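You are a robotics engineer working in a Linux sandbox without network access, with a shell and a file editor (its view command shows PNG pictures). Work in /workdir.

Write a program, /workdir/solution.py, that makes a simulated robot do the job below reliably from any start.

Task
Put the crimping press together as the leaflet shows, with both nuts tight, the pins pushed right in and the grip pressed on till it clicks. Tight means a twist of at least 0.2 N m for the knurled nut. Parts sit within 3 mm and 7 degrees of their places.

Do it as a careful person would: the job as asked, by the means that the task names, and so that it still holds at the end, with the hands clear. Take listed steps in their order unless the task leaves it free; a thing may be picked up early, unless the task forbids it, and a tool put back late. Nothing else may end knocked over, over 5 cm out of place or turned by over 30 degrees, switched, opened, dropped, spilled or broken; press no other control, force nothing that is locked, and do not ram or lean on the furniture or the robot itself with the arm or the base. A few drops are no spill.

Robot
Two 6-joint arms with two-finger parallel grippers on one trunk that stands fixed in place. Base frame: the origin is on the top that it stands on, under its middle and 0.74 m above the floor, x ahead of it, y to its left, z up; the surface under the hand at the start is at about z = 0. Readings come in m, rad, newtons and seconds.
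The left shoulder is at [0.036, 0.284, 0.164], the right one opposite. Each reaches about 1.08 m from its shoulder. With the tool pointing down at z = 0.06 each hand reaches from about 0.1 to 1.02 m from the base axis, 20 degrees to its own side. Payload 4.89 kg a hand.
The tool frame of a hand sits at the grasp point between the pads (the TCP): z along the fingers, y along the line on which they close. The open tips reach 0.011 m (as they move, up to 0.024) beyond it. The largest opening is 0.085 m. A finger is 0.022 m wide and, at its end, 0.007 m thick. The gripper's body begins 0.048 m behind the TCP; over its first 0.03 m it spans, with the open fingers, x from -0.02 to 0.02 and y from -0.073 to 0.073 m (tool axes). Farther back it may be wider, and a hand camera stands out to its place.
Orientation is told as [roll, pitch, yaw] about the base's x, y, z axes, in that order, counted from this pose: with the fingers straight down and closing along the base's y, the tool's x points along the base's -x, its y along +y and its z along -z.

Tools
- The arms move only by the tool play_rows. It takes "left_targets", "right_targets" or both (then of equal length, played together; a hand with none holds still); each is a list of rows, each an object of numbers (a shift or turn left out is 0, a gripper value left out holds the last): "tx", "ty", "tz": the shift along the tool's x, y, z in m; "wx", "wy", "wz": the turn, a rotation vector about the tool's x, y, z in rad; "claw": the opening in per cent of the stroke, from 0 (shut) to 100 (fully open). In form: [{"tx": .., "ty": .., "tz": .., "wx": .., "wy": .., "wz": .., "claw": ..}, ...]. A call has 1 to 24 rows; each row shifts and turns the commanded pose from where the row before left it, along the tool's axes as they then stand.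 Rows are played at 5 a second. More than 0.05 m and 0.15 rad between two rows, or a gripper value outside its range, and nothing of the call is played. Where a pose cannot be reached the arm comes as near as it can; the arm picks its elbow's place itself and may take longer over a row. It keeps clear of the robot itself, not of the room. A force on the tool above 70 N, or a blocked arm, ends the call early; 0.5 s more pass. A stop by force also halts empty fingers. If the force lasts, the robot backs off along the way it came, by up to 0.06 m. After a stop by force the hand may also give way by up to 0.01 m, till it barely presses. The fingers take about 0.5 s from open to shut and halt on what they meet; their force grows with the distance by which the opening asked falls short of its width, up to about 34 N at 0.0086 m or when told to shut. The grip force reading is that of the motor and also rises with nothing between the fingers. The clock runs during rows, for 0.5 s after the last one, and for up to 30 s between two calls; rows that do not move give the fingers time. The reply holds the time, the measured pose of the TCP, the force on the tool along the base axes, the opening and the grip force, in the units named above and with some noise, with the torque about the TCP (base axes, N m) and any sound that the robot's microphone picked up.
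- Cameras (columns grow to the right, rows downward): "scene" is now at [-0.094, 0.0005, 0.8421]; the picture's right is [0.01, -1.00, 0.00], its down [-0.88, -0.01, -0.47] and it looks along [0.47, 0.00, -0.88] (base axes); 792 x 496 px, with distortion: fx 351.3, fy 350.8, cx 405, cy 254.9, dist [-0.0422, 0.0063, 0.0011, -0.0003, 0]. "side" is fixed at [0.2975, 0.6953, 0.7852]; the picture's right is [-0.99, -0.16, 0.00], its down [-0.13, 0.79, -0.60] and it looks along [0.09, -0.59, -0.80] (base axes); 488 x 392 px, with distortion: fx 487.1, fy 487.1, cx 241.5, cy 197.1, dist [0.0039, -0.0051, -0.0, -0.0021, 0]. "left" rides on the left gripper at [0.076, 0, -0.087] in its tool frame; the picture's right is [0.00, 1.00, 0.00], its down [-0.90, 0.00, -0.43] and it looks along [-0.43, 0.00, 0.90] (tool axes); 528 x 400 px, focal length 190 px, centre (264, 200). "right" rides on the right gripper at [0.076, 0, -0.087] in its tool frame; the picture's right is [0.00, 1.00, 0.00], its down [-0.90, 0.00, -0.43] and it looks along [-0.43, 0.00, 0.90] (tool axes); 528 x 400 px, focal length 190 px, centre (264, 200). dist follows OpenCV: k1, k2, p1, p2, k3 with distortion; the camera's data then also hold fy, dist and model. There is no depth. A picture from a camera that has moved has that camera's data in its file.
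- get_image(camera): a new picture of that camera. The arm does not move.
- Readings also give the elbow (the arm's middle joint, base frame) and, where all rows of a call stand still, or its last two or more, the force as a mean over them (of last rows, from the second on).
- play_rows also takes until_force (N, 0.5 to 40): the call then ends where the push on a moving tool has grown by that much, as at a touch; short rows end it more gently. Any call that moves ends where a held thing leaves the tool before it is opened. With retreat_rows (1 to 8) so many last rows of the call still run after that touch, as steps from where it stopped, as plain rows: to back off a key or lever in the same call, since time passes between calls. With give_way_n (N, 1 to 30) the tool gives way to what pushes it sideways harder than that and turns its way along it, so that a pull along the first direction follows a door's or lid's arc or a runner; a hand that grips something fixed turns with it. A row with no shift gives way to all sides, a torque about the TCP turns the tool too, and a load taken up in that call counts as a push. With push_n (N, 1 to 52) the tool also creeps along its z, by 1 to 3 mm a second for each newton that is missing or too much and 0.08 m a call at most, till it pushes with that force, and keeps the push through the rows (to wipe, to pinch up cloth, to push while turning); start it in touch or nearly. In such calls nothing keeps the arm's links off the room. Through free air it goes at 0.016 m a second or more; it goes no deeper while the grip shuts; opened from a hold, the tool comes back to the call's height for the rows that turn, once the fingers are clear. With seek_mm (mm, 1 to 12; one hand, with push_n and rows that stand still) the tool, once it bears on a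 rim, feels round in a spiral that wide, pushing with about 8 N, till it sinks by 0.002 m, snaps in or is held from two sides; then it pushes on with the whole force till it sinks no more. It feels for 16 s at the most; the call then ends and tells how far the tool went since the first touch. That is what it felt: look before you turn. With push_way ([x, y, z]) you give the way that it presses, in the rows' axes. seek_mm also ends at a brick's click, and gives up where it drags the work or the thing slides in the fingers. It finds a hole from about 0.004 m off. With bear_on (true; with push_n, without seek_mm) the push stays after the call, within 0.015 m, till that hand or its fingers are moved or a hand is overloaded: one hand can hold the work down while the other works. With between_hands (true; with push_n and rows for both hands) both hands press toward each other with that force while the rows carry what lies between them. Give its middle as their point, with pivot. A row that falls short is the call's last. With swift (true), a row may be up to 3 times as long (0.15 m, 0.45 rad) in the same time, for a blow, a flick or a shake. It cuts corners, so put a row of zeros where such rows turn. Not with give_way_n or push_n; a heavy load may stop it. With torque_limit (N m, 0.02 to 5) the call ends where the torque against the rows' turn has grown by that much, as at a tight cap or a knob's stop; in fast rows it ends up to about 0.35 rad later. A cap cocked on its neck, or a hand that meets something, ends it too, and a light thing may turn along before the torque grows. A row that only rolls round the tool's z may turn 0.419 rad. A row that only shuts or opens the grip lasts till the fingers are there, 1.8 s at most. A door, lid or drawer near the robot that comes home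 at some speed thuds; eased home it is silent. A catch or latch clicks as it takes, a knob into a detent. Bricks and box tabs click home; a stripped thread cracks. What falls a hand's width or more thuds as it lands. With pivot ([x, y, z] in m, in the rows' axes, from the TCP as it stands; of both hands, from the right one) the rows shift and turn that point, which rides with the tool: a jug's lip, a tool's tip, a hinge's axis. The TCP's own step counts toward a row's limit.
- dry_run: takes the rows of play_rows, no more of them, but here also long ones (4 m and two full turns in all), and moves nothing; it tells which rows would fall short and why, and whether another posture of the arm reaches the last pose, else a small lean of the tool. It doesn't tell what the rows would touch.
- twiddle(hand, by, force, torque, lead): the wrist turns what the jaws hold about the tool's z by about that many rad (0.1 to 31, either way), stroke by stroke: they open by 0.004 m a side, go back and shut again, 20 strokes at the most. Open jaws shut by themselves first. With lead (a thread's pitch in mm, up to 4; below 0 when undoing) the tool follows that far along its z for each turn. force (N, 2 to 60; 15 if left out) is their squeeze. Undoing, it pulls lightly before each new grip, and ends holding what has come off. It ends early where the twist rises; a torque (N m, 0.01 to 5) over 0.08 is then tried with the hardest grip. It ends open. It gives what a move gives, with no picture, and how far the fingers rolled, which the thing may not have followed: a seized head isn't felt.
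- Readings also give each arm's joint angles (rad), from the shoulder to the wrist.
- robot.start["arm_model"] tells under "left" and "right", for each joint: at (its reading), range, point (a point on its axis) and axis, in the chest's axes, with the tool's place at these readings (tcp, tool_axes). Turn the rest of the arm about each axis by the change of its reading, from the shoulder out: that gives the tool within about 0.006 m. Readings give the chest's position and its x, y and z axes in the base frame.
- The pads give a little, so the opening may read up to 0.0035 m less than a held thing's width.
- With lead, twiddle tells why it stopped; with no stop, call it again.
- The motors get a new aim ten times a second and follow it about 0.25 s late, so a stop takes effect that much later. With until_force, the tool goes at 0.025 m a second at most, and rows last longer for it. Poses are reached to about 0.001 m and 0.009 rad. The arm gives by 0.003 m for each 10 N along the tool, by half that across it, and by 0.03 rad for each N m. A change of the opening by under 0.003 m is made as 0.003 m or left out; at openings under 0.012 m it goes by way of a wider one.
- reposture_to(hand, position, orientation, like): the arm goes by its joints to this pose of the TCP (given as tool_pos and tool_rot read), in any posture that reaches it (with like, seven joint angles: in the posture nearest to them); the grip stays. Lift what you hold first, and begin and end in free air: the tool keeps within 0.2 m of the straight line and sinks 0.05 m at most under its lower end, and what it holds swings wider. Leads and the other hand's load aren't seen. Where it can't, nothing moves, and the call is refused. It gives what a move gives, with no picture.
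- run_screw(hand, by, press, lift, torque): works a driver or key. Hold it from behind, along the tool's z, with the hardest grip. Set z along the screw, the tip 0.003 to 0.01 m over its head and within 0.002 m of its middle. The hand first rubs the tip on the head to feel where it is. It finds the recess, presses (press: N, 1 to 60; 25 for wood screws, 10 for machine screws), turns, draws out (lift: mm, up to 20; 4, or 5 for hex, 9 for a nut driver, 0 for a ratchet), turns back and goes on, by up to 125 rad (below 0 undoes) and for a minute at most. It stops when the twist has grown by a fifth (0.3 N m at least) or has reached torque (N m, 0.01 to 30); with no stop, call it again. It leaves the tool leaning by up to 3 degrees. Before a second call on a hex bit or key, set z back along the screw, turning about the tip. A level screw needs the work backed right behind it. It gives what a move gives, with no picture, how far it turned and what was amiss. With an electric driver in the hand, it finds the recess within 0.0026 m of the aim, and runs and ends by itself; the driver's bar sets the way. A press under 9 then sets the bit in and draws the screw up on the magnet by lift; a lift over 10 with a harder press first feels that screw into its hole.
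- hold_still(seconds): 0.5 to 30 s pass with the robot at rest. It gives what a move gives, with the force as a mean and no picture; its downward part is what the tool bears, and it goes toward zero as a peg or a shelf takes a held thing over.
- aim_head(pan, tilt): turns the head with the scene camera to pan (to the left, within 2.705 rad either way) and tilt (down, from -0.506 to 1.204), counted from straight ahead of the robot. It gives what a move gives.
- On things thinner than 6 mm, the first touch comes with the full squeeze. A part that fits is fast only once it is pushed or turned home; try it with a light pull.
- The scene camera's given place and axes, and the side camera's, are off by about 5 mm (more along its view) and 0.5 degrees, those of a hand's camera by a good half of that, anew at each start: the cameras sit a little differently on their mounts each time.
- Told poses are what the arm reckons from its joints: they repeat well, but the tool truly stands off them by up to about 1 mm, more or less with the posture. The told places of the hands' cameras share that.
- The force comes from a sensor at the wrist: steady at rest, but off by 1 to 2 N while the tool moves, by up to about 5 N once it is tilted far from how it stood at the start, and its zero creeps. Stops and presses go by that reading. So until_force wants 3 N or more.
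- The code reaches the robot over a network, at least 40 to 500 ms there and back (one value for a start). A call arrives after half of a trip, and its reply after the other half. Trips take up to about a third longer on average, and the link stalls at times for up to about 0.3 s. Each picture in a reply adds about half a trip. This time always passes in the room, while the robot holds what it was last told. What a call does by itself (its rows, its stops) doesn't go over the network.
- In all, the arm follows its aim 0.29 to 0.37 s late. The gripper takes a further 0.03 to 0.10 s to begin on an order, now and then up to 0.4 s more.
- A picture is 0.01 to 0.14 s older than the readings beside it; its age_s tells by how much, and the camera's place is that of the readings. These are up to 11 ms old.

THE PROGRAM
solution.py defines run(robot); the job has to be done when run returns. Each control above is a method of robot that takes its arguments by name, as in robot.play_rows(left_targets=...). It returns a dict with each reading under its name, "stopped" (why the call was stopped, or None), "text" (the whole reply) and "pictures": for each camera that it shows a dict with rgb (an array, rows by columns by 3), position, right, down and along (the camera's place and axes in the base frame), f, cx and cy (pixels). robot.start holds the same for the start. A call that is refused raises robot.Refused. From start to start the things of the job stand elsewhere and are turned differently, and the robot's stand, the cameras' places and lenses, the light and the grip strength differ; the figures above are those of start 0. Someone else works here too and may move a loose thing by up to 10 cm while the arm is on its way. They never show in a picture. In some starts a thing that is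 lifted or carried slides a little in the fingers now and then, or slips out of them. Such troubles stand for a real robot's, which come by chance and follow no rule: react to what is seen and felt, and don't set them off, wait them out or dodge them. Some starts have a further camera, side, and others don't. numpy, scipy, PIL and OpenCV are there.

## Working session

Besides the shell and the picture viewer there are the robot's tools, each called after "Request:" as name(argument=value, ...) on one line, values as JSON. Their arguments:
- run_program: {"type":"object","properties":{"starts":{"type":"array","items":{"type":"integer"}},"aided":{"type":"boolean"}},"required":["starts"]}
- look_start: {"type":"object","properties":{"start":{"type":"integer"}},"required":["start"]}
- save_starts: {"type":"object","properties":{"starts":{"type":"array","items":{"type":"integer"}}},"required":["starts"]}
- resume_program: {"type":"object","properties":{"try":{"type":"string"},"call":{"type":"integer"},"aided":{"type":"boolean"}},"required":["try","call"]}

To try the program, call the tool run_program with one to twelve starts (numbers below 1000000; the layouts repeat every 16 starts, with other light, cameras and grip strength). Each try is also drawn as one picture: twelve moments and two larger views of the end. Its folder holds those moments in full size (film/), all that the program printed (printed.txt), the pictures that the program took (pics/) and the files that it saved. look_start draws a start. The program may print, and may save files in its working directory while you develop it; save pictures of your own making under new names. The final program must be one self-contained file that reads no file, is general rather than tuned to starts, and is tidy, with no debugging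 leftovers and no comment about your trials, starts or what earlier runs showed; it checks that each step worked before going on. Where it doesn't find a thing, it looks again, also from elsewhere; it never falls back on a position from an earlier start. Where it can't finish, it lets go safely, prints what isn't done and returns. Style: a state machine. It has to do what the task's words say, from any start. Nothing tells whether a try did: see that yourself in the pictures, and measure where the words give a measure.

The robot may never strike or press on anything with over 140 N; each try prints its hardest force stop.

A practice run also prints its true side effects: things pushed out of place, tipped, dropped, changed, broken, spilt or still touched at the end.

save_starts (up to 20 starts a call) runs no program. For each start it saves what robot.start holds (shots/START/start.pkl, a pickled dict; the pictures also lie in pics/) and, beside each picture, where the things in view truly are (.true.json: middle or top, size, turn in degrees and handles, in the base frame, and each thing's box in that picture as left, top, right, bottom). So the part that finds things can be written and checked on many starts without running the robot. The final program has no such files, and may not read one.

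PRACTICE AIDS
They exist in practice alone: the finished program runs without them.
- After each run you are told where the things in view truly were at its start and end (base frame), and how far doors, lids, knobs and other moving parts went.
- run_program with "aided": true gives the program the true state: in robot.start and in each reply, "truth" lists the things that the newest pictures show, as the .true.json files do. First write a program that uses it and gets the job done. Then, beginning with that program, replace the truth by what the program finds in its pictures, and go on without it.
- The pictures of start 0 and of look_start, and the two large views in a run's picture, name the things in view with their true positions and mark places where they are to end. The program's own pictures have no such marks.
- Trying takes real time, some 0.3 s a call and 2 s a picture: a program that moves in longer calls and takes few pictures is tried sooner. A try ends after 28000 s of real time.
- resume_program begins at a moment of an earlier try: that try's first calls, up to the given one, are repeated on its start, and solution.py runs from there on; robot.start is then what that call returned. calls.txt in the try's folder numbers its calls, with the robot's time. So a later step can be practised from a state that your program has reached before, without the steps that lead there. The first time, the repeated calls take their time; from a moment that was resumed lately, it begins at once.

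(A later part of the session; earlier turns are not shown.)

View /workdir/tmp/m0.png

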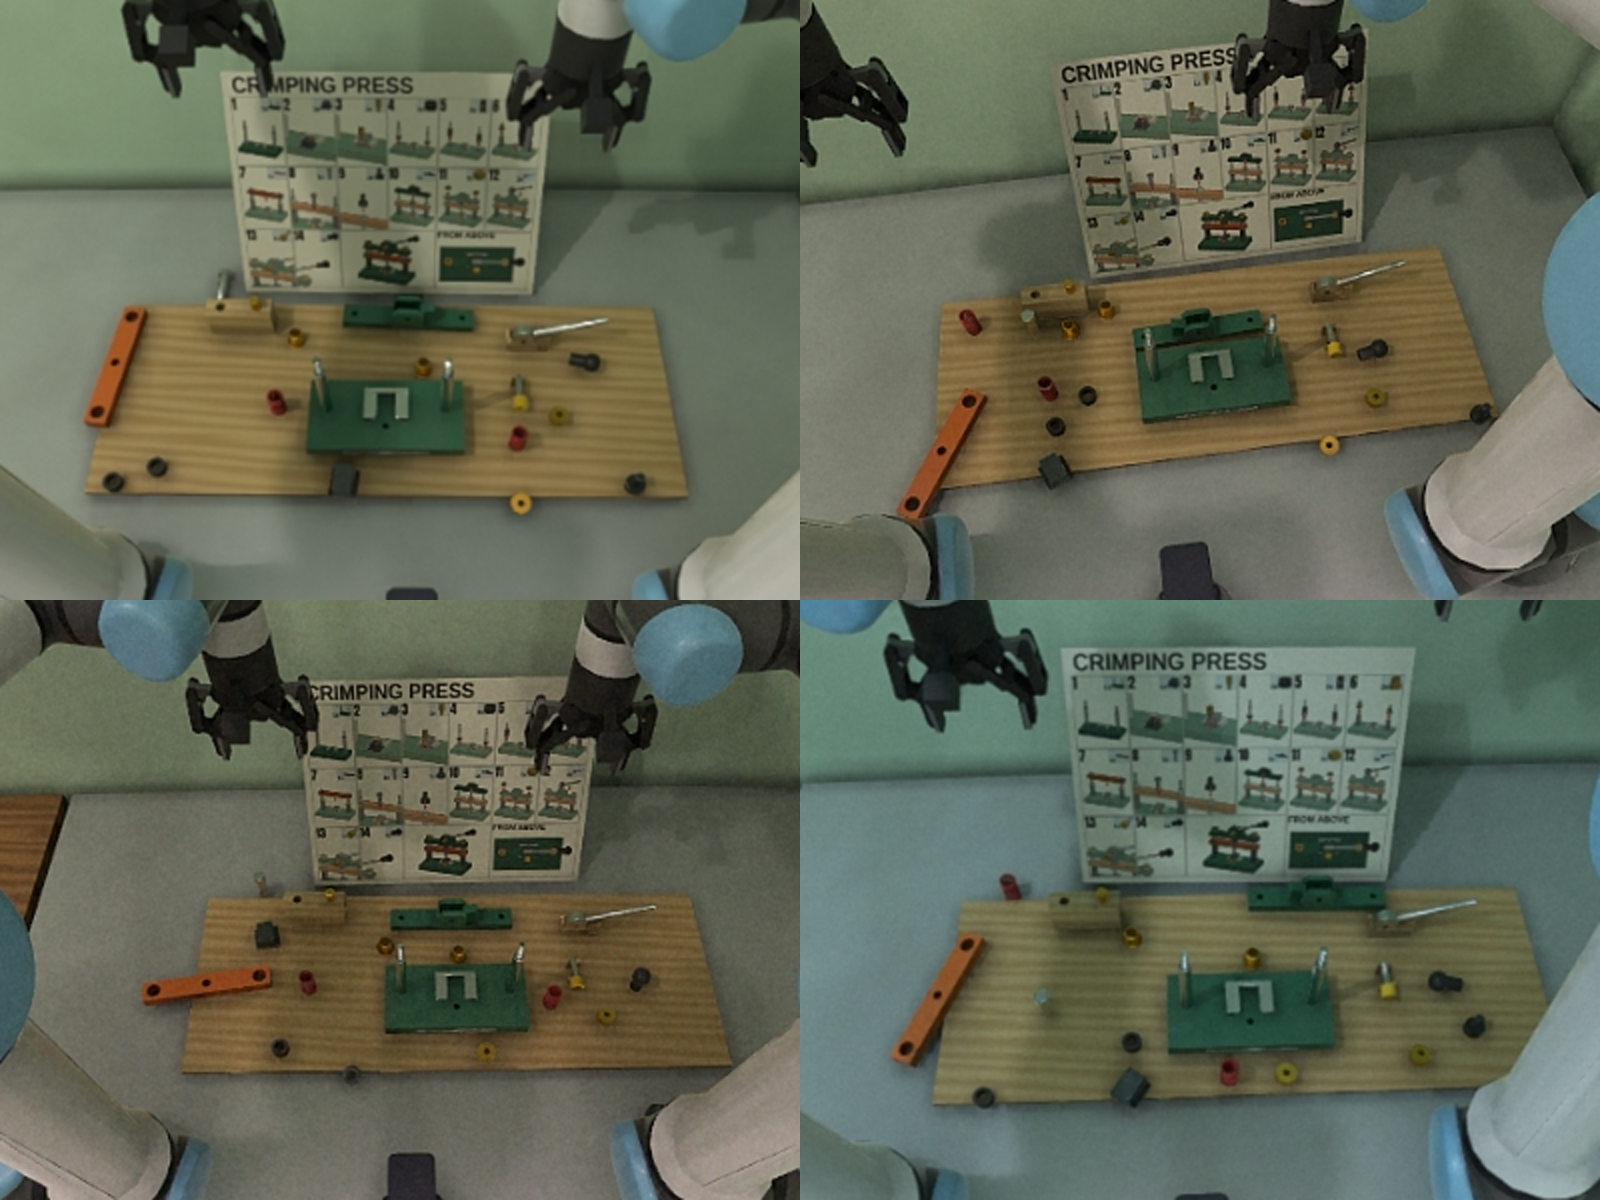

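View /workdir/tmp/m1.png

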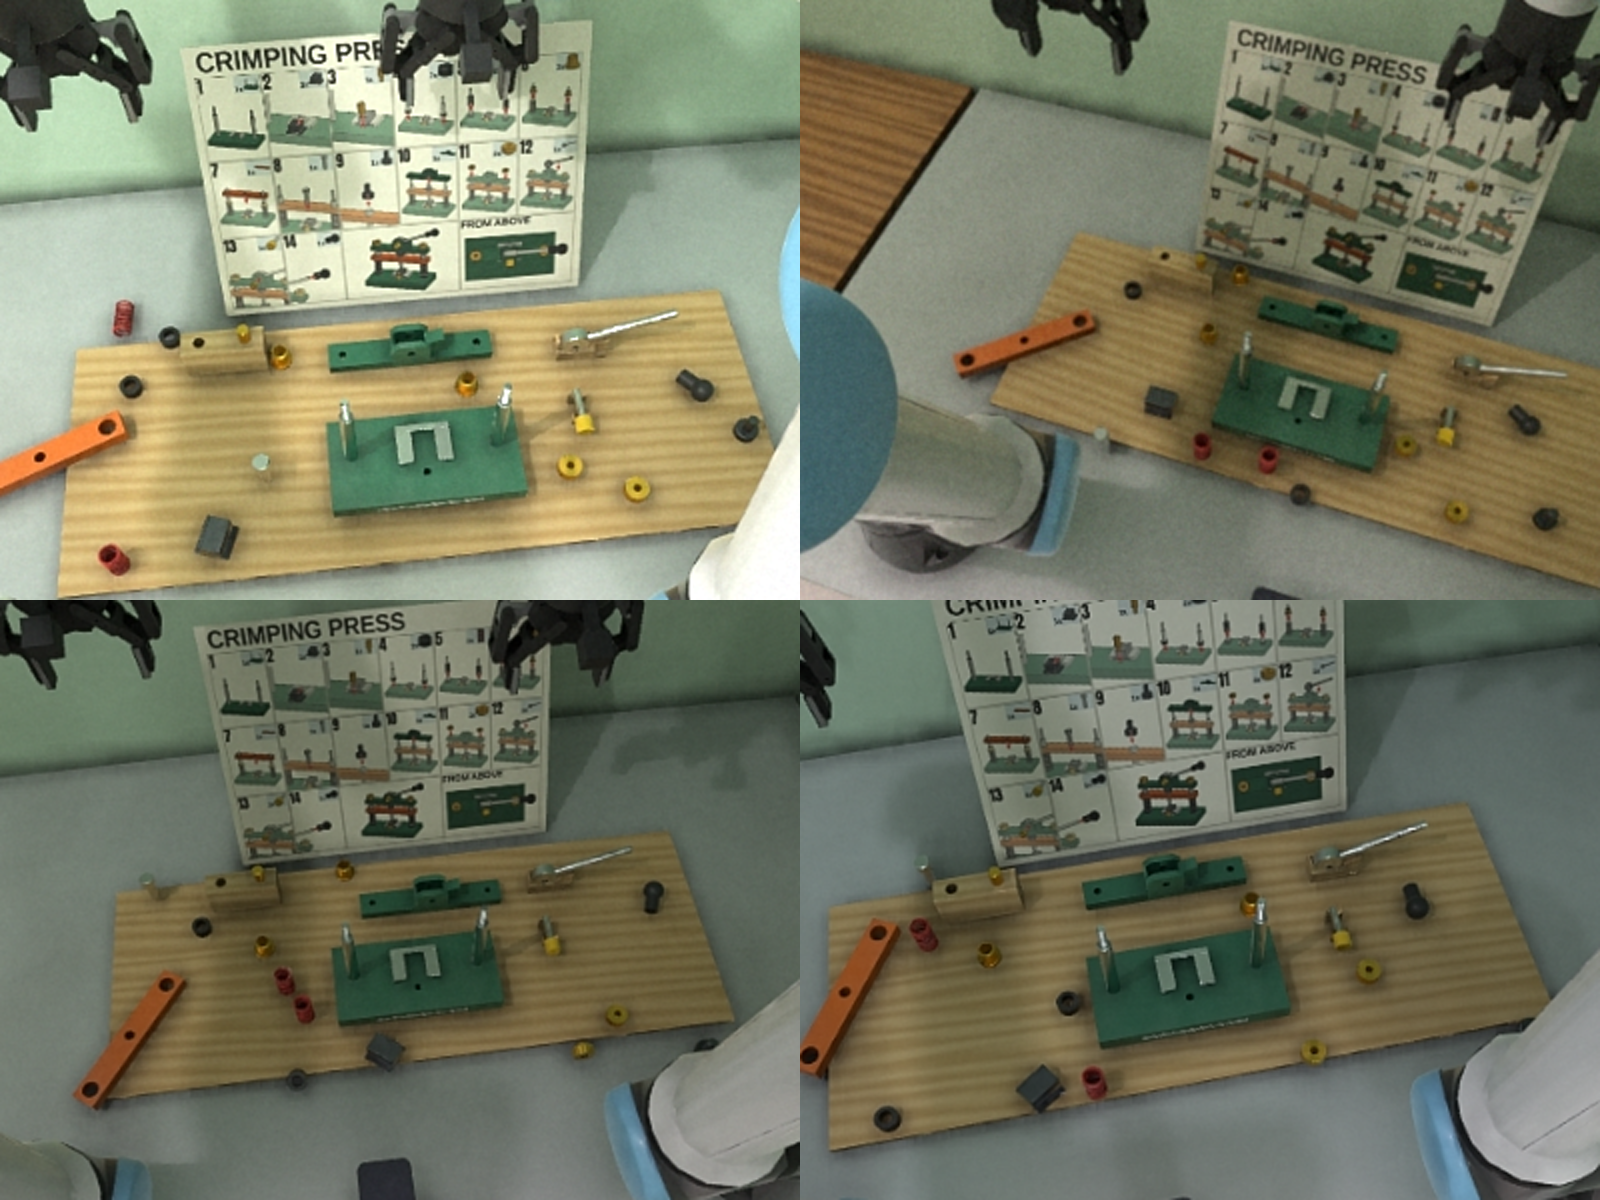

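View /workdir/tmp/m2.png

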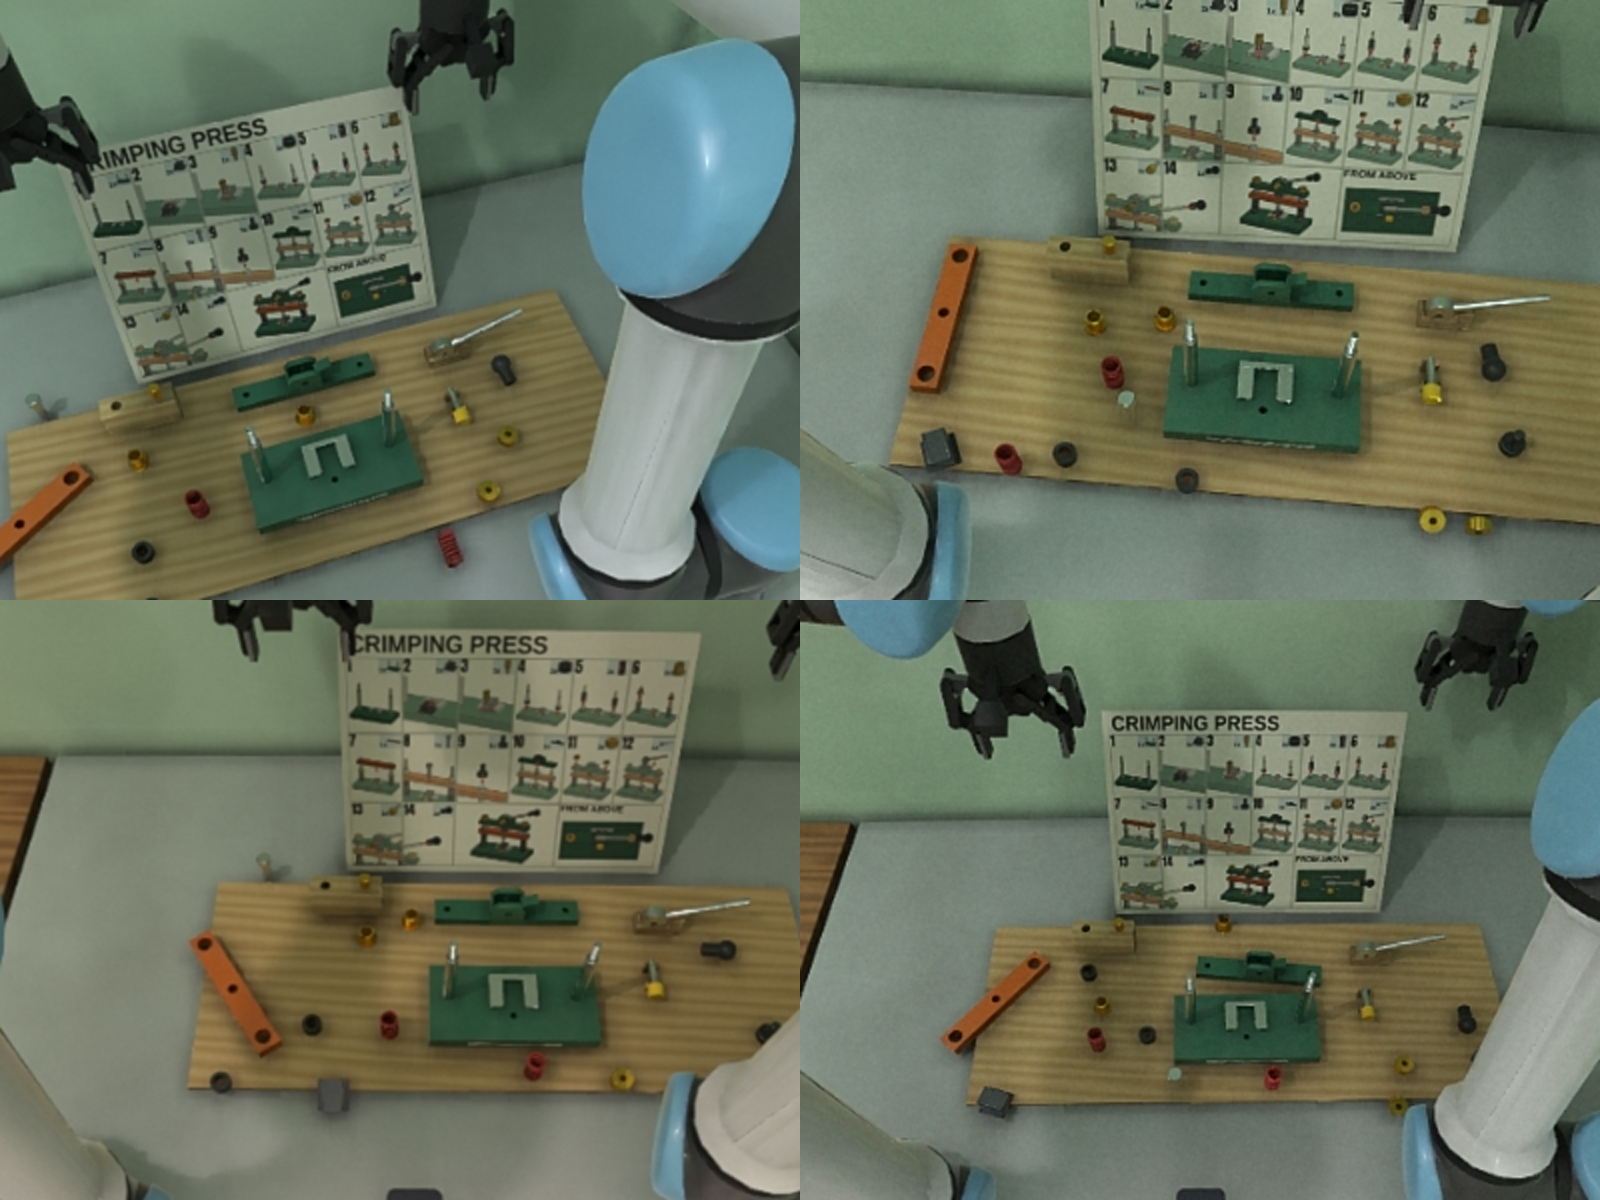

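View /workdir/tmp/m3.png

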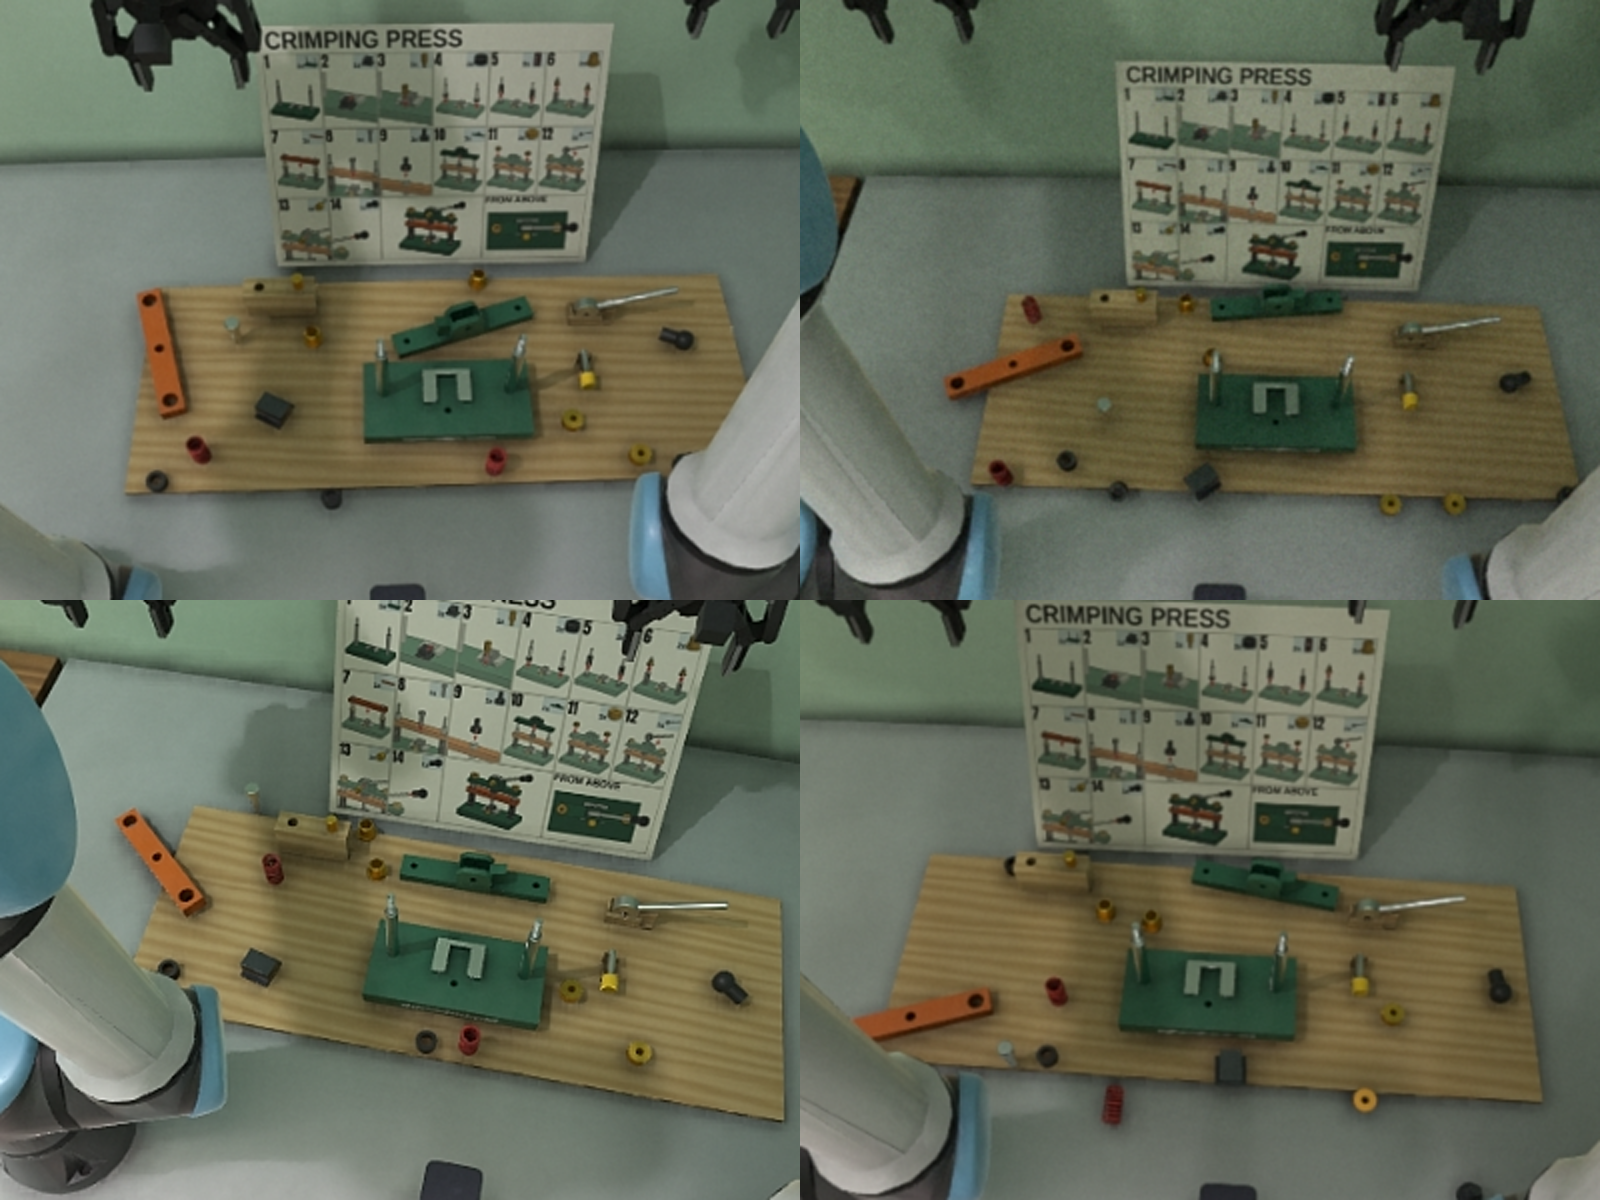

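```bash
cd /workdir; cat > tmp/truth.py <<'EOF'
import json, glob, collections
allt=collections.defaultdict(list)
for s in range(16):
    seen={}
    for f in glob.glob(f'shots/{s}/pics/*.true.json'):
        d=json.load(open(f))
        for t in d['things']:
            seen[(t['name'],tuple(t['centre']))]=t
        for k in d:
            if k not in('time_s','things'): print(k,d[k])
    for (n,c),t in sorted(seen.items()):
        allt[n].append((s,t))
for n,l in allt.items():
    print(n, l[0][1]['size'], set(k for s,t in l for k in t))
    print('   ', '; '.join(f"{s}:({t['centre'][0]*1000:.0f},{t['centre'][1]*1000:.0f},{t['centre'][2]*1000:.0f}) y{t['yaw']:.0f} t{t['tilt']}" for s,t in l))
EOF
python3 tmp/truth.py
```

```text
anvil die [0.036, 0.036, 0.022] {'box', 'tilt', 'foot_top_z', 'yaw', 'name', 'centre', 'size'}
    0:(225,86,20) y84 t0; 1:(211,154,20) y-65 t0; 2:(423,214,20) y101 t0; 3:(220,80,20) y57 t0; 4:(202,155,20) y71 t0; 5:(275,205,20) y-179 t0; 6:(223,-16,20) y141 t0; 7:(231,101,20) y35 t0; 8:(211,277,20) y130 t0; 9:(226,312,20) y-65 t0; 10:(199,94,17) y-90 t22; 11:(211,272,20) y-16 t0; 12:(309,144,20) y-29 t0; 13:(219,25,20) y-143 t0; 14:(280,261,20) y-15 t0; 15:(223,5,20) y-86 t0
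cam lever [0.032, 0.014, 0.131] {'box', 'tilt', 'foot_top_z', 'yaw', 'name', 'centre', 'size'}
    0:(435,-197,47) y-90 t70; 1:(435,-297,47) y-90 t70; 2:(435,-297,47) y-90 t70; 3:(435,-296,47) y-90 t70; 4:(385,-297,47) y-90 t70; 5:(435,-196,47) y-90 t70; 6:(435,-297,47) y-90 t70; 7:(435,-297,47) y-90 t70; 8:(435,-296,47) y-90 t70; 9:(435,-247,47) y-90 t70; 10:(435,-347,47) y-90 t70; 11:(435,-296,47) y-90 t70; 12:(435,-297,47) y-90 t70; 13:(435,-297,47) y-90 t70; 14:(435,-197,47) y-90 t70; 15:(435,-197,47) y-90 t70
crimping punch [0.018, 0.018, 0.05] {'box', 'tilt', 'foot_top_z', 'yaw', 'name', 'centre', 'size'}
    0:(537,283,7) y-117 t85; 1:(428,176,34) y-176 t0; 2:(512,228,25) y136 t0; 3:(324,184,34) y134 t0; 4:(263,102,34) y58 t0; 5:(199,251,25) y69 t0; 6:(481,259,34) y-61 t0; 7:(510,197,25) y-92 t0; 8:(511,266,25) y12 t0; 9:(283,123,34) y140 t0; 10:(510,199,25) y96 t0; 11:(231,32,34) y128 t0; 12:(409,195,34) y156 t0; 13:(301,149,34) y15 t0; 14:(510,332,25) y-179 t0; 15:(215,250,34) y33 t0
die pin [0.014, 0.014, 0.032] {'box', 'tilt', 'foot_top_z', 'yaw', 'name', 'centre', 'size'}
    0:(463,215,57) y-90 t0; 1:(463,115,57) y-90 t0; 2:(463,115,57) y-90 t0; 3:(463,115,57) y-90 t0; 4:(413,115,57) y-90 t0; 5:(463,215,57) y-90 t0; 6:(463,115,57) y-90 t0; 7:(463,115,57) y-90 t0; 8:(463,115,57) y-90 t0; 9:(463,165,57) y-90 t0; 10:(463,65,57) y-90 t0; 11:(463,115,57) y-90 t0; 12:(463,115,57) y-90 t0; 13:(463,115,57) y-90 t0; 14:(463,215,57) y-90 t0; 15:(463,215,57) y-90 t0
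guide bush [0.026, 0.026, 0.02] {'box', 'tilt', 'foot_top_z', 'yaw', 'name', 'centre', 'size'}
    0:(392,-13,19) y88 t0; 0:(438,164,19) y-158 t0; 1:(424,125,19) y151 t0; 1:(449,71,19) y48 t0; 2:(388,-73,19) y-88 t0; 2:(404,35,19) y-148 t0; 3:(393,-74,19) y-122 t0; 3:(429,81,19) y-69 t0; 4:(351,-123,19) y146 t0; 4:(409,81,19) y66 t0; 5:(389,180,19) y42 t0; 5:(491,168,19) y37 t0; 6:(385,120,19) y-19 t0; 6:(488,8,19) y-50 t0; 7:(397,139,19) y11 t0; 7:(403,-155,19) y123 t0; 8:(401,-54,19) y-4 t0; 8:(404,158,19) y-153 t0; 9:(392,176,19) y105 t0; 9:(404,99,19) y44 t0; 10:(412,63,19) y-41 t0; 10:(438,7,19) y-76 t0; 11:(355,139,19) y26 t0; 11:(495,-39,19) y-105 t0; 12:(411,100,19) y-40 t0; 12:(494,-117,19) y-163 t0; 13:(396,18,19) y-163 t0; 13:(484,57,19) y160 t0; 14:(440,156,19) y-163 t0; 14:(497,182,19) y4 t0; 15:(411,113,19) y-170 t0; 15:(423,172,19) y158 t0
knurled nut [0.026, 0.026, 0.015] {'box', 'tilt', 'foot_top_z', 'yaw', 'name', 'centre', 'size'}
    0:(200,-133,10) y-70 t18; 0:(317,-190,17) y-26 t0; 1:(199,-205,9) y-30 t17; 1:(255,-280,17) y-90 t0; 2:(230,-104,17) y-41 t0; 2:(283,-276,17) y134 t0; 3:(230,-104,17) y-102 t0; 3:(249,-267,17) y-100 t0; 4:(205,-280,17) y-90 t0; 4:(238,-216,17) y-176 t0; 5:(245,-170,17) y145 t0; 5:(309,-97,17) y107 t0; 6:(194,-249,13) y-89 t90; 6:(231,-298,17) y-10 t0; 7:(214,-178,17) y126 t0; 7:(293,-259,17) y81 t0; 8:(228,-235,17) y-169 t0; 8:(291,-286,17) y-26 t0; 9:(196,-236,13) y89 t90; 9:(200,-190,11) y124 t40; 10:(212,-323,17) y117 t0; 10:(220,-237,17) y-95 t0; 11:(201,-265,11) y118 t39; 11:(255,-280,17) y-90 t0; 12:(236,-289,17) y-25 t0; 12:(283,-215,17) y38 t0; 13:(197,-205,8) y145 t0; 13:(200,-283,10) y-22 t18; 14:(255,-180,17) y-90 t0; 14:(317,-98,17) y-156 t0; 15:(199,-145,9) y16 t17; 15:(302,-178,17) y76 t0
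pivot pin [0.018, 0.018, 0.052] {'box', 'tilt', 'foot_top_z', 'yaw', 'name', 'centre', 'size'}
    0:(350,-140,25) y-90 t91; 1:(350,-240,25) y-90 t91; 2:(350,-240,25) y-90 t91; 3:(350,-240,25) y-90 t91; 4:(300,-240,25) y-90 t91; 5:(350,-140,25) y-90 t91; 6:(350,-240,25) y-90 t91; 7:(350,-240,25) y-90 t91; 8:(350,-240,25) y-90 t91; 9:(350,-190,25) y-90 t91; 10:(350,-290,25) y-90 t91; 11:(350,-240,25) y-90 t91; 12:(350,-240,25) y-90 t91; 13:(350,-240,25) y-90 t91; 14:(350,-140,25) y-90 t91; 15:(350,-140,25) y-90 t91
press head [0.184, 0.031, 0.04] {'box', 'tilt', 'foot_top_z', 'yaw', 'name', 'centre', 'size'}
    0:(472,8,29) y-93 t0; 1:(395,-56,29) y92 t0; 2:(450,-65,29) y-90 t0; 3:(482,-166,29) y89 t0; 4:(400,-65,29) y-90 t0; 5:(450,35,29) y-90 t0; 6:(427,-99,29) y-90 t0; 7:(450,-65,29) y-90 t0; 8:(450,-65,29) y-90 t0; 9:(450,-15,29) y-90 t0; 10:(450,-115,29) y-90 t0; 11:(409,-89,29) y-96 t0; 12:(420,-92,29) y108 t0; 13:(483,-69,29) y-84 t0; 14:(450,35,29) y-90 t0; 15:(473,-24,29) y-99 t0
ram plate [0.184, 0.03, 0.016] {'box', 'tilt', 'foot_top_z', 'yaw', 'name', 'centre', 'size'}
    0:(392,407,17) y-6 t0; 1:(256,299,17) y153 t0; 2:(340,292,17) y-82 t0; 3:(348,321,16) y-23 t9; 4:(310,339,15) y109 t4; 5:(300,403,17) y-49 t0; 6:(280,284,17) y145 t0; 7:(376,291,17) y-29 t0; 8:(357,299,17) y-56 t0; 9:(385,342,17) y179 t0; 10:(331,222,17) y34 t0; 11:(363,291,17) y141 t0; 12:(395,291,17) y17 t0; 13:(374,283,17) y-66 t0; 14:(402,428,16) y48 t6; 15:(259,377,17) y-71 t0
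return spring [0.022, 0.021, 0.04] {'box', 'tilt', 'foot_top_z', 'yaw', 'name', 'centre', 'size'}
    0:(279,-133,29) y-119 t0; 0:(329,178,29) y-148 t0; 1:(325,157,29) y-90 t0; 1:(447,264,29) y167 t0; 2:(308,-201,29) y129 t0; 2:(336,145,29) y-136 t0; 3:(230,-37,29) y-46 t0; 3:(512,247,20) y101 t0; 4:(186,253,29) y0 t0; 4:(484,262,11) y87 t90; 5:(228,135,29) y123 t0; 5:(235,55,29) y1 t0; 6:(284,74,29) y95 t0; 6:(325,95,29) y-90 t0; 7:(221,45,29) y102 t0; 7:(427,204,29) y43 t0; 8:(179,-169,11) y-91 t90; 8:(315,96,29) y113 t0; 9:(218,236,29) y-32 t0; 9:(325,145,29) y-90 t0; 10:(231,-136,29) y-108 t0; 10:(282,31,29) y15 t0; 11:(234,-98,29) y25 t0; 11:(294,141,29) y-89 t0; 12:(228,-117,29) y95 t0; 12:(253,227,29) y-178 t0; 13:(217,271,29) y-136 t0; 13:(459,270,29) y39 t0; 14:(230,7,29) y163 t0; 14:(408,279,29) y141 t0; 15:(174,132,11) y-90 t90; 15:(300,212,29) y-30 t0
spring seat [0.024, 0.024, 0.012] {'box', 'tilt', 'foot_top_z', 'yaw', 'name', 'centre', 'size'}
    0:(222,377,15) y-91 t0; 0:(243,325,15) y-141 t0; 1:(274,151,15) y67 t0; 1:(314,106,15) y-71 t0; 2:(203,80,11) y-19 t34; 2:(242,179,15) y-24 t0; 3:(214,252,15) y-122 t0; 3:(279,79,15) y138 t0; 4:(389,248,15) y18 t0; 4:(449,206,15) y158 t0; 5:(211,8,15) y168 t0; 5:(423,300,15) y160 t0; 6:(203,90,12) y57 t33; 6:(425,199,15) y74 t0; 7:(229,254,15) y-114 t0; 7:(321,61,15) y85 t0; 8:(213,168,15) y-81 t0; 8:(282,168,15) y-114 t0; 9:(217,56,15) y-28 t0; 9:(234,183,15) y-126 t0; 10:(214,224,15) y-21 t0; 10:(288,124,15) y-120 t0; 11:(307,73,15) y-169 t0; 11:(411,163,15) y-137 t0; 12:(198,74,6) y124 t0; 12:(221,276,15) y-90 t0; 13:(204,128,12) y74 t37; 13:(241,195,15) y-62 t0; 14:(225,54,15) y-18 t0; 14:(256,366,15) y91 t0; 15:(225,213,15) y0 t0; 15:(483,299,15) y-92 t0
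thrust cap [0.026, 0.026, 0.031] {'tilt', 'foot_top_z', 'yaw', 'name', 'centre', 'size'}
    0:(224,-278,25) y-80 t0; 1:(213,-417,25) y155 t0; 2:(144,-327,16) y-180 t0; 3:(285,-342,25) y146 t0; 4:(261,-418,25) y-103 t0; 5:(270,-272,25) y25 t0; 6:(177,-399,16) y-55 t0; 7:(194,-410,19) y-179 t22; 8:(259,-438,25) y-4 t0; 9:(287,-275,25) y-89 t0; 10:(281,-421,25) y165 t0; 11:(264,-393,25) y-14 t0; 12:(223,-341,25) y-107 t0; 13:(211,-425,25) y72 t0; 14:(74,-261,16) y-137 t0; 15:(102,-256,16) y-19 t0
```

```bash
cd /workdir; cat > tmp/cam.py <<'EOF'
import numpy as np, cv2, json, pickle
def ray(p,u,v):
    K=np.array([[p['f'],0,p['cx']],[0,p.get('fy',p['f']),p['cy']],[0,0,1.]])
    d=np.array(p.get('dist',[0,0,0,0,0]),float)
    x,y=cv2.undistortPoints(np.array([[[u,v]]],float),K,d)[0,0]
    r=x*np.array(p['right'])+y*np.array(p['down'])+np.array(p['along'])
    return np.array(p['position']),r/np.linalg.norm(r)
def onz(p,u,v,z):
    o,r=ray(p,u,v); return o+r*(z-o[2])/r[2]
def tri(*obs):
    A=np.zeros((3,3));b=np.zeros(3)
    for p,u,v in obs:
        o,r=ray(p,u,v);M=np.eye(3)-np.outer(r,r);A+=M;b+=M@o
    return np.linalg.solve(A,b)
EOF
cd tmp; python3 -c "
from cam import *
P=pickle.load(open('../shots/0/start.pkl','rb'))['pictures']
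print(onz(P['scene'],322,207,0),onz(P['scene'],467,207,0))
print(tri((P['scene'],310,96),(P['left'],295,288)))
print(tri((P['scene'],474,97),(P['left'],-5,290)))
for u,v in [(242,307),(544,309),(527,214),(260,213)]: print('board',onz(P['scene'],u,v,0.009))
for u,v in [(353,286),(433,287),(432,250),(354,250)]: print('base',onz(P['scene'],u,v,0.025))
for u,v in [(99,419),(689,425),(598,154),(196,156)]: print('table',onz(P['scene'],u,v,0.0))
"
```

```text
[0.51185729 0.24929308 0.        ] [ 0.51509491 -0.17664229  0.        ]
[0.67319883 0.24530792 0.25979811]
[ 0.66656759 -0.16588772  0.26602894]
board [0.19783058 0.41218273 0.009     ]
board [ 0.19882188 -0.34469265  0.009     ]
board [ 0.48599218 -0.34659392  0.009     ]
board [0.48362636 0.42458817 0.009     ]
base [0.25088603 0.13425159 0.025     ]
base [ 0.24980069 -0.06710282  0.025     ]
base [ 0.35608344 -0.06756013  0.025     ]
base [0.3544513 0.1396236 0.025    ]
table [-6.72522973e-02  6.85784123e-01  1.11022302e-16]
table [-0.06816999 -0.62978053  0.        ]
table [ 0.73412342 -0.62442919  0.        ]
table [0.71546013 0.68921164 0.        ]
```

```bash
cd /workdir; mkdir -p dev; cat > dev/base0.py <<'EOF'
import numpy as np, cv2, time, pickle
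from scipy.spatial.transform import Rotation as Rot
R0=np.diag([-1.,1.,-1.])
def rpy(r=0,p=0,y=0): return Rot.from_euler('xyz',[r,p,y]).as_matrix()@R0
def rotv(v): return Rot.from_rotvec(v).as_matrix()
CAM=np.array([0.076,0,-0.087])
class Bot:
    def __init__(s,robot):
        s.r=robot; s.last=robot.start; s.n=0
    def pose(s,h):
        return np.array(s.last[h+'_tool_pos']), rpy(*s.last[h+'_tool_rot'])
    def call(s,name,**kw):
        out=getattr(s.r,name)(**kw)
        if 'left_tool_pos' in out: s.last=out
        return out
    def rows(s,p0,R0_,p1,R1,step=0.04,astep=0.14):
        w=Rot.from_matrix(R0_.T@R1).as_rotvec()
        n=max(1,int(np.ceil(max(np.linalg.norm(p1-p0)/step,np.linalg.norm(w)/astep))))
        rows=[];R=R0_
        for i in range(n):
            t=R.T@(p1-p0)/n
            rows.append(dict(tx=float(t[0]),ty=float(t[1]),tz=float(t[2]),wx=float(w[0]/n),wy=float(w[1]/n),wz=float(w[2]/n)))
            R=R@rotv(w/n)
        return rows
    def move(s,h,p,R=None,claw=None,step=0.04,**kw):
        p0,Rc=s.pose(h)
        if R is None: R=Rc
        rows=s.rows(p0,Rc,np.array(p,float),R,step)
        if claw is not None: rows[0]['claw']=claw
        for i in range(0,len(rows),24):
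            out=s.call('play_rows',**{h+'_targets':rows[i:i+24]},**kw)
            if out['stopped']: print('stopped',out['stopped']);break
        pm,Rm=s.pose(h)
        print(h,'err mm',np.round((pm-p)*1000,1),'mrad',np.round(1000*Rot.from_matrix(Rm@R.T).as_rotvec(),1),'clock',out['clock'],list(out.get('pictures',{})))
        return out
    def pic(s,c,name=None):
        out=s.call('get_image',camera=c)
        p=out['pictures'][c]
        if name: pickle.dump(p,open(name+'.pkl','wb'))
        return p
EOF
cat > dev/e1.py <<'EOF'
def run(robot):
    b=Bot(robot)
    print([a for a in dir(robot) if not a.startswith('_')])
    o=b.move('right',[0.45,-0.45,0.35])
    print(o['text'])
    R=rpy(0,-np.radians(34.5),0)
    n=np.array([-0.866,0,0.5]); up=np.array([0.5,0,0.866])
    first=True
    for s in (0.215,0.13):
        for y in ((0.17,0.04,-0.09) if s>0.2 else (-0.09,0.04,0.17)):
            c=np.array([0.515,y,0])+up*s+n*0.155
            p=c-R@CAM
            if first:
                b.move('left',[0.45,0.2,0.36],R); first=False
            b.move('left',p,R)
            pc=b.pic('left',f'leaf_{s}_{y}')
    print(b.last['text'])
    R=rpy(0,-np.radians(15),0)
    for y in (0.17,0.04,-0.09):
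        c=np.array([0.41,y,0.19])
        b.move('left',c-R@CAM,R)
        b.pic('left',f'leaf_low_{y}')
EOF
cat dev/base0.py dev/e1.py > solution.py
```

```text
(no output)
```

Request:
run_program(starts=[0])

```text
start 0: the program ran to its end; ended at 19 s after 20 calls; force stops 0; side effects: none; picture: runs/002_start0/film.png
truly, at the start (base frame, m): anvil die middle [0.225, 0.086, 0.02], turned 84.0 degrees; die pin middle [0.463, 0.215, 0.057], turned -90.0 degrees; spring seat middle [0.222, 0.377, 0.015], turned -91.0 degrees; return spring middle [0.279, -0.133, 0.029], turned -119.0 degrees; guide bush middle [0.392, -0.013, 0.019], turned 88.0 degrees; spring seat middle [0.243, 0.325, 0.015], turned -141.0 degrees; return spring middle [0.329, 0.178, 0.029], turned -148.0 degrees; guide bush middle [0.438, 0.164, 0.019], turned -158.0 degrees; ram plate middle [0.392, 0.407, 0.017], turned -6.0 degrees; crimping punch middle [0.537, 0.283, 0.007], turned -117.0 degrees; thrust cap middle [0.224, -0.278, 0.025], turned -80.0 degrees; press head middle [0.472, 0.008, 0.029], turned -93.0 degrees; cam lever middle [0.435, -0.197, 0.047], turned -90.0 degrees; pivot pin middle [0.35, -0.14, 0.025], turned -90.0 degrees; knurled nut middle [0.2, -0.133, 0.01], turned -70.0 degrees; knurled nut middle [0.317, -0.19, 0.017], turned -26.0 degrees
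truly, at the end (base frame, m): anvil die middle [0.225, 0.086, 0.02], turned 84.0 degrees; die pin middle [0.463, 0.215, 0.057], turned -90.0 degrees; spring seat middle [0.222, 0.377, 0.015], turned -91.0 degrees; return spring middle [0.279, -0.133, 0.029], turned -119.0 degrees; guide bush middle [0.392, -0.013, 0.019], turned 88.0 degrees; spring seat middle [0.243, 0.325, 0.015], turned -141.0 degrees; return spring middle [0.329, 0.178, 0.029], turned -148.0 degrees; guide bush middle [0.438, 0.164, 0.019], turned -158.0 degrees; ram plate middle [0.392, 0.407, 0.017], turned -6.0 degrees; crimping punch middle [0.537, 0.283, 0.007], turned -117.0 degrees; thrust cap middle [0.224, -0.278, 0.025], turned -80.0 degrees; press head middle [0.472, 0.008, 0.029], turned -93.0 degrees; cam lever middle [0.435, -0.197, 0.047], turned -90.0 degrees; pivot pin middle [0.35, -0.14, 0.025], turned -90.0 degrees; knurled nut middle [0.2, -0.133, 0.01], turned -70.0 degrees; knurled nut middle [0.317, -0.19, 0.017], turned -26.0 degrees
['Refused', 'start']
right err mm [-0.2 -0.1  0.4] mrad [ 4. -1.  0.] clock 2.4 []
clock: 2.4
left_tool_pos: [0.5236, 0.2015, 0.3649]
left_tool_rot: [0.0, 0.0, 0.0]
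left_wrist_force: [0.0, 0.1, 0.3]
left_wrist_torque: [-0.01, 0.0, 0.01]
left_opening: 0.0851
left_grasp_force: 0.0
left_joint angles: [0.176, 0.007, 0.0, 1.518, 1.525, 1.571, 0.176]
left_elbow: [0.062, 0.4129, 0.589]
right_tool_pos: [0.4498, -0.4501, 0.3504]
right_tool_rot: [0.006, -0.001, 0.0]
right_wrist_force: [-0.7, 0.3, -0.6]
right_wrist_torque: [-0.06, -0.11, 0.01]
right_opening: 0.0851
right_grasp_force: 0.1
right_joint angles: [-0.429, -0.297, 0.0, 1.812, 1.515, 1.566, -0.429]
right_elbow: [-0.05, -0.3621, 0.5701]
right joints allow a turn about the tool's z of: [3.491, -2.618]
chest position: [-0.0, 0.0, 0.164]
chest axes: [[1.0, -0.0001, 0.0], [0.0001, 1.0, 0.0], [0.0, 0.0, 1.0]]
head pan, tilt: [0.009, 1.082]
left err mm [-0.1  0.   0.5] mrad [-1.6  1.1 -1.1] clock 4.1 []
left err mm [ 0.1 -0.1 -0.4] mrad [1.7 3.1 0.1] clock 5.8 []
left err mm [-0.2 -0.1  0.1] mrad [ 2.5  2.1 -0.3] clock 7.5 []
left err mm [-0.3 -0.2  0.4] mrad [-4.1 -4.9  2.2] clock 9.1 []
left err mm [0.7 0.4 0.1] mrad [ 1.6 -1.9  1.1] clock 10.6 []
left err mm [0.3 0.2 0.4] mrad [-1.6  0.1 -1.1] clock 12.2 []
left err mm [-0.3  0.1 -0. ] mrad [-1.6  0.1 -1.1] clock 13.8 []
clock: 13.8
left_tool_pos: [0.5574, 0.1701, 0.1614]
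left_tool_rot: [-0.002, -0.602, 0.0]
left_wrist_force: [2.4, 0.2, -1.8]
left_wrist_torque: [-0.03, 0.2, 0.04]
left_opening: 0.0851
left_grasp_force: 0.0
left_joint angles: [0.295, 0.138, 0.0, 2.225, 2.944, 1.735, 0.246]
left_elbow: [0.114, 0.3961, 0.585]
right_tool_pos: [0.4498, -0.4498, 0.3503]
right_tool_rot: [0.002, 0.0, 0.0]
right_wrist_force: [-0.5, 0.1, -0.8]
right_wrist_torque: [-0.03, -0.07, 0.0]
right_opening: 0.0851
right_grasp_force: 0.0
right_joint angles: [-0.428, -0.297, 0.0, 1.812, 1.515, 1.569, -0.426]
right_elbow: [-0.0499, -0.3618, 0.57]
left joints allow a turn about the tool's z of: [3.316, -2.793]
chest position: [-0.0, 0.0, 0.164]
chest axes: [[1.0, 0.0, 0.0], [0.0, 1.0, 0.0], [0.0, 0.0, 1.0]]
head pan, tilt: [0.009, 1.082]
left err mm [0.5 0.3 0.4] mrad [ 0.  -0.2  2. ] clock 15.4 []
left err mm [-0.5 -0.1 -0.6] mrad [3.9 1.8 3. ] clock 17.0 []
left err mm [-0.9 -0.4  0.2] mrad [ 2.9  1.8 -6.2] clock 18.6 []
```

```bash
cd /workdir; ls -R runs | head -80; cat runs/002_start0/calls.txt | head -20; python3 -c "
import cv2,glob,numpy as np
fs=sorted(glob.glob('runs/002_start0/pics/*left.png'))
print(fs)
for i,f in enumerate(fs):
    im=cv2.imread(f)[::-1,::-1]
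    cv2.imwrite(f'tmp/leaf{i}.png',cv2.resize(im[120:],None,fx=3,fy=3,interpolation=cv2.INTER_CUBIC))
"
```

```text
runs:
002_start0

runs/002_start0:
calls.txt
film
film.png
leaf_0.13_-0.09.pkl
leaf_0.13_0.04.pkl
leaf_0.13_0.17.pkl
leaf_0.215_-0.09.pkl
leaf_0.215_0.04.pkl
leaf_0.215_0.17.pkl
leaf_low_-0.09.pkl
leaf_low_0.04.pkl
leaf_low_0.17.pkl
pics
printed.txt
solution.py

runs/002_start0/film:
00_0s.png
01_0s.png
02_6s.png
03_6s.png
04_6s.png
05_12s.png
06_12s.png
07_19s.png
08_19s.png
09_19s.png
10_19s.png
11_19s.png

runs/002_start0/pics:
000_left.json
000_left.png
000_right.json
000_right.png
000_scene.json
000_scene.png
000_side.json
000_side.png
005_left.json
005_left.png
007_left.json
007_left.png
009_left.json
009_left.png
011_left.json
011_left.png
014_left.json
014_left.png
016_left.json
016_left.png
018_left.json
018_left.png
020_left.json
020_left.png
023_left.json
023_left.png
1 2.4 s play_rows
2 4.1 s play_rows
3 5.8 s play_rows
4 5.9 s get_image
5 7.5 s play_rows
6 7.5 s get_image
7 9.1 s play_rows
8 9.1 s get_image
9 10.6 s play_rows
10 10.7 s get_image
11 12.2 s play_rows
12 12.3 s get_image
13 13.8 s play_rows
14 13.9 s get_image
15 15.4 s play_rows
16 15.5 s get_image
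17 17.0 s play_rows
18 17.1 s get_image
19 18.6 s play_rows
20 18.7 s get_image
['runs/002_start0/pics/000_left.png', 'runs/002_start0/pics/005_left.png', 'runs/002_start0/pics/007_left.png', 'runs/002_start0/pics/009_left.png', 'runs/002_start0/pics/011_left.png', 'runs/002_start0/pics/014_left.png', 'runs/002_start0/pics/016_left.png', 'runs/002_start0/pics/018_left.png', 'runs/002_start0/pics/020_left.png', 'runs/002_start0/pics/023_left.png']
```

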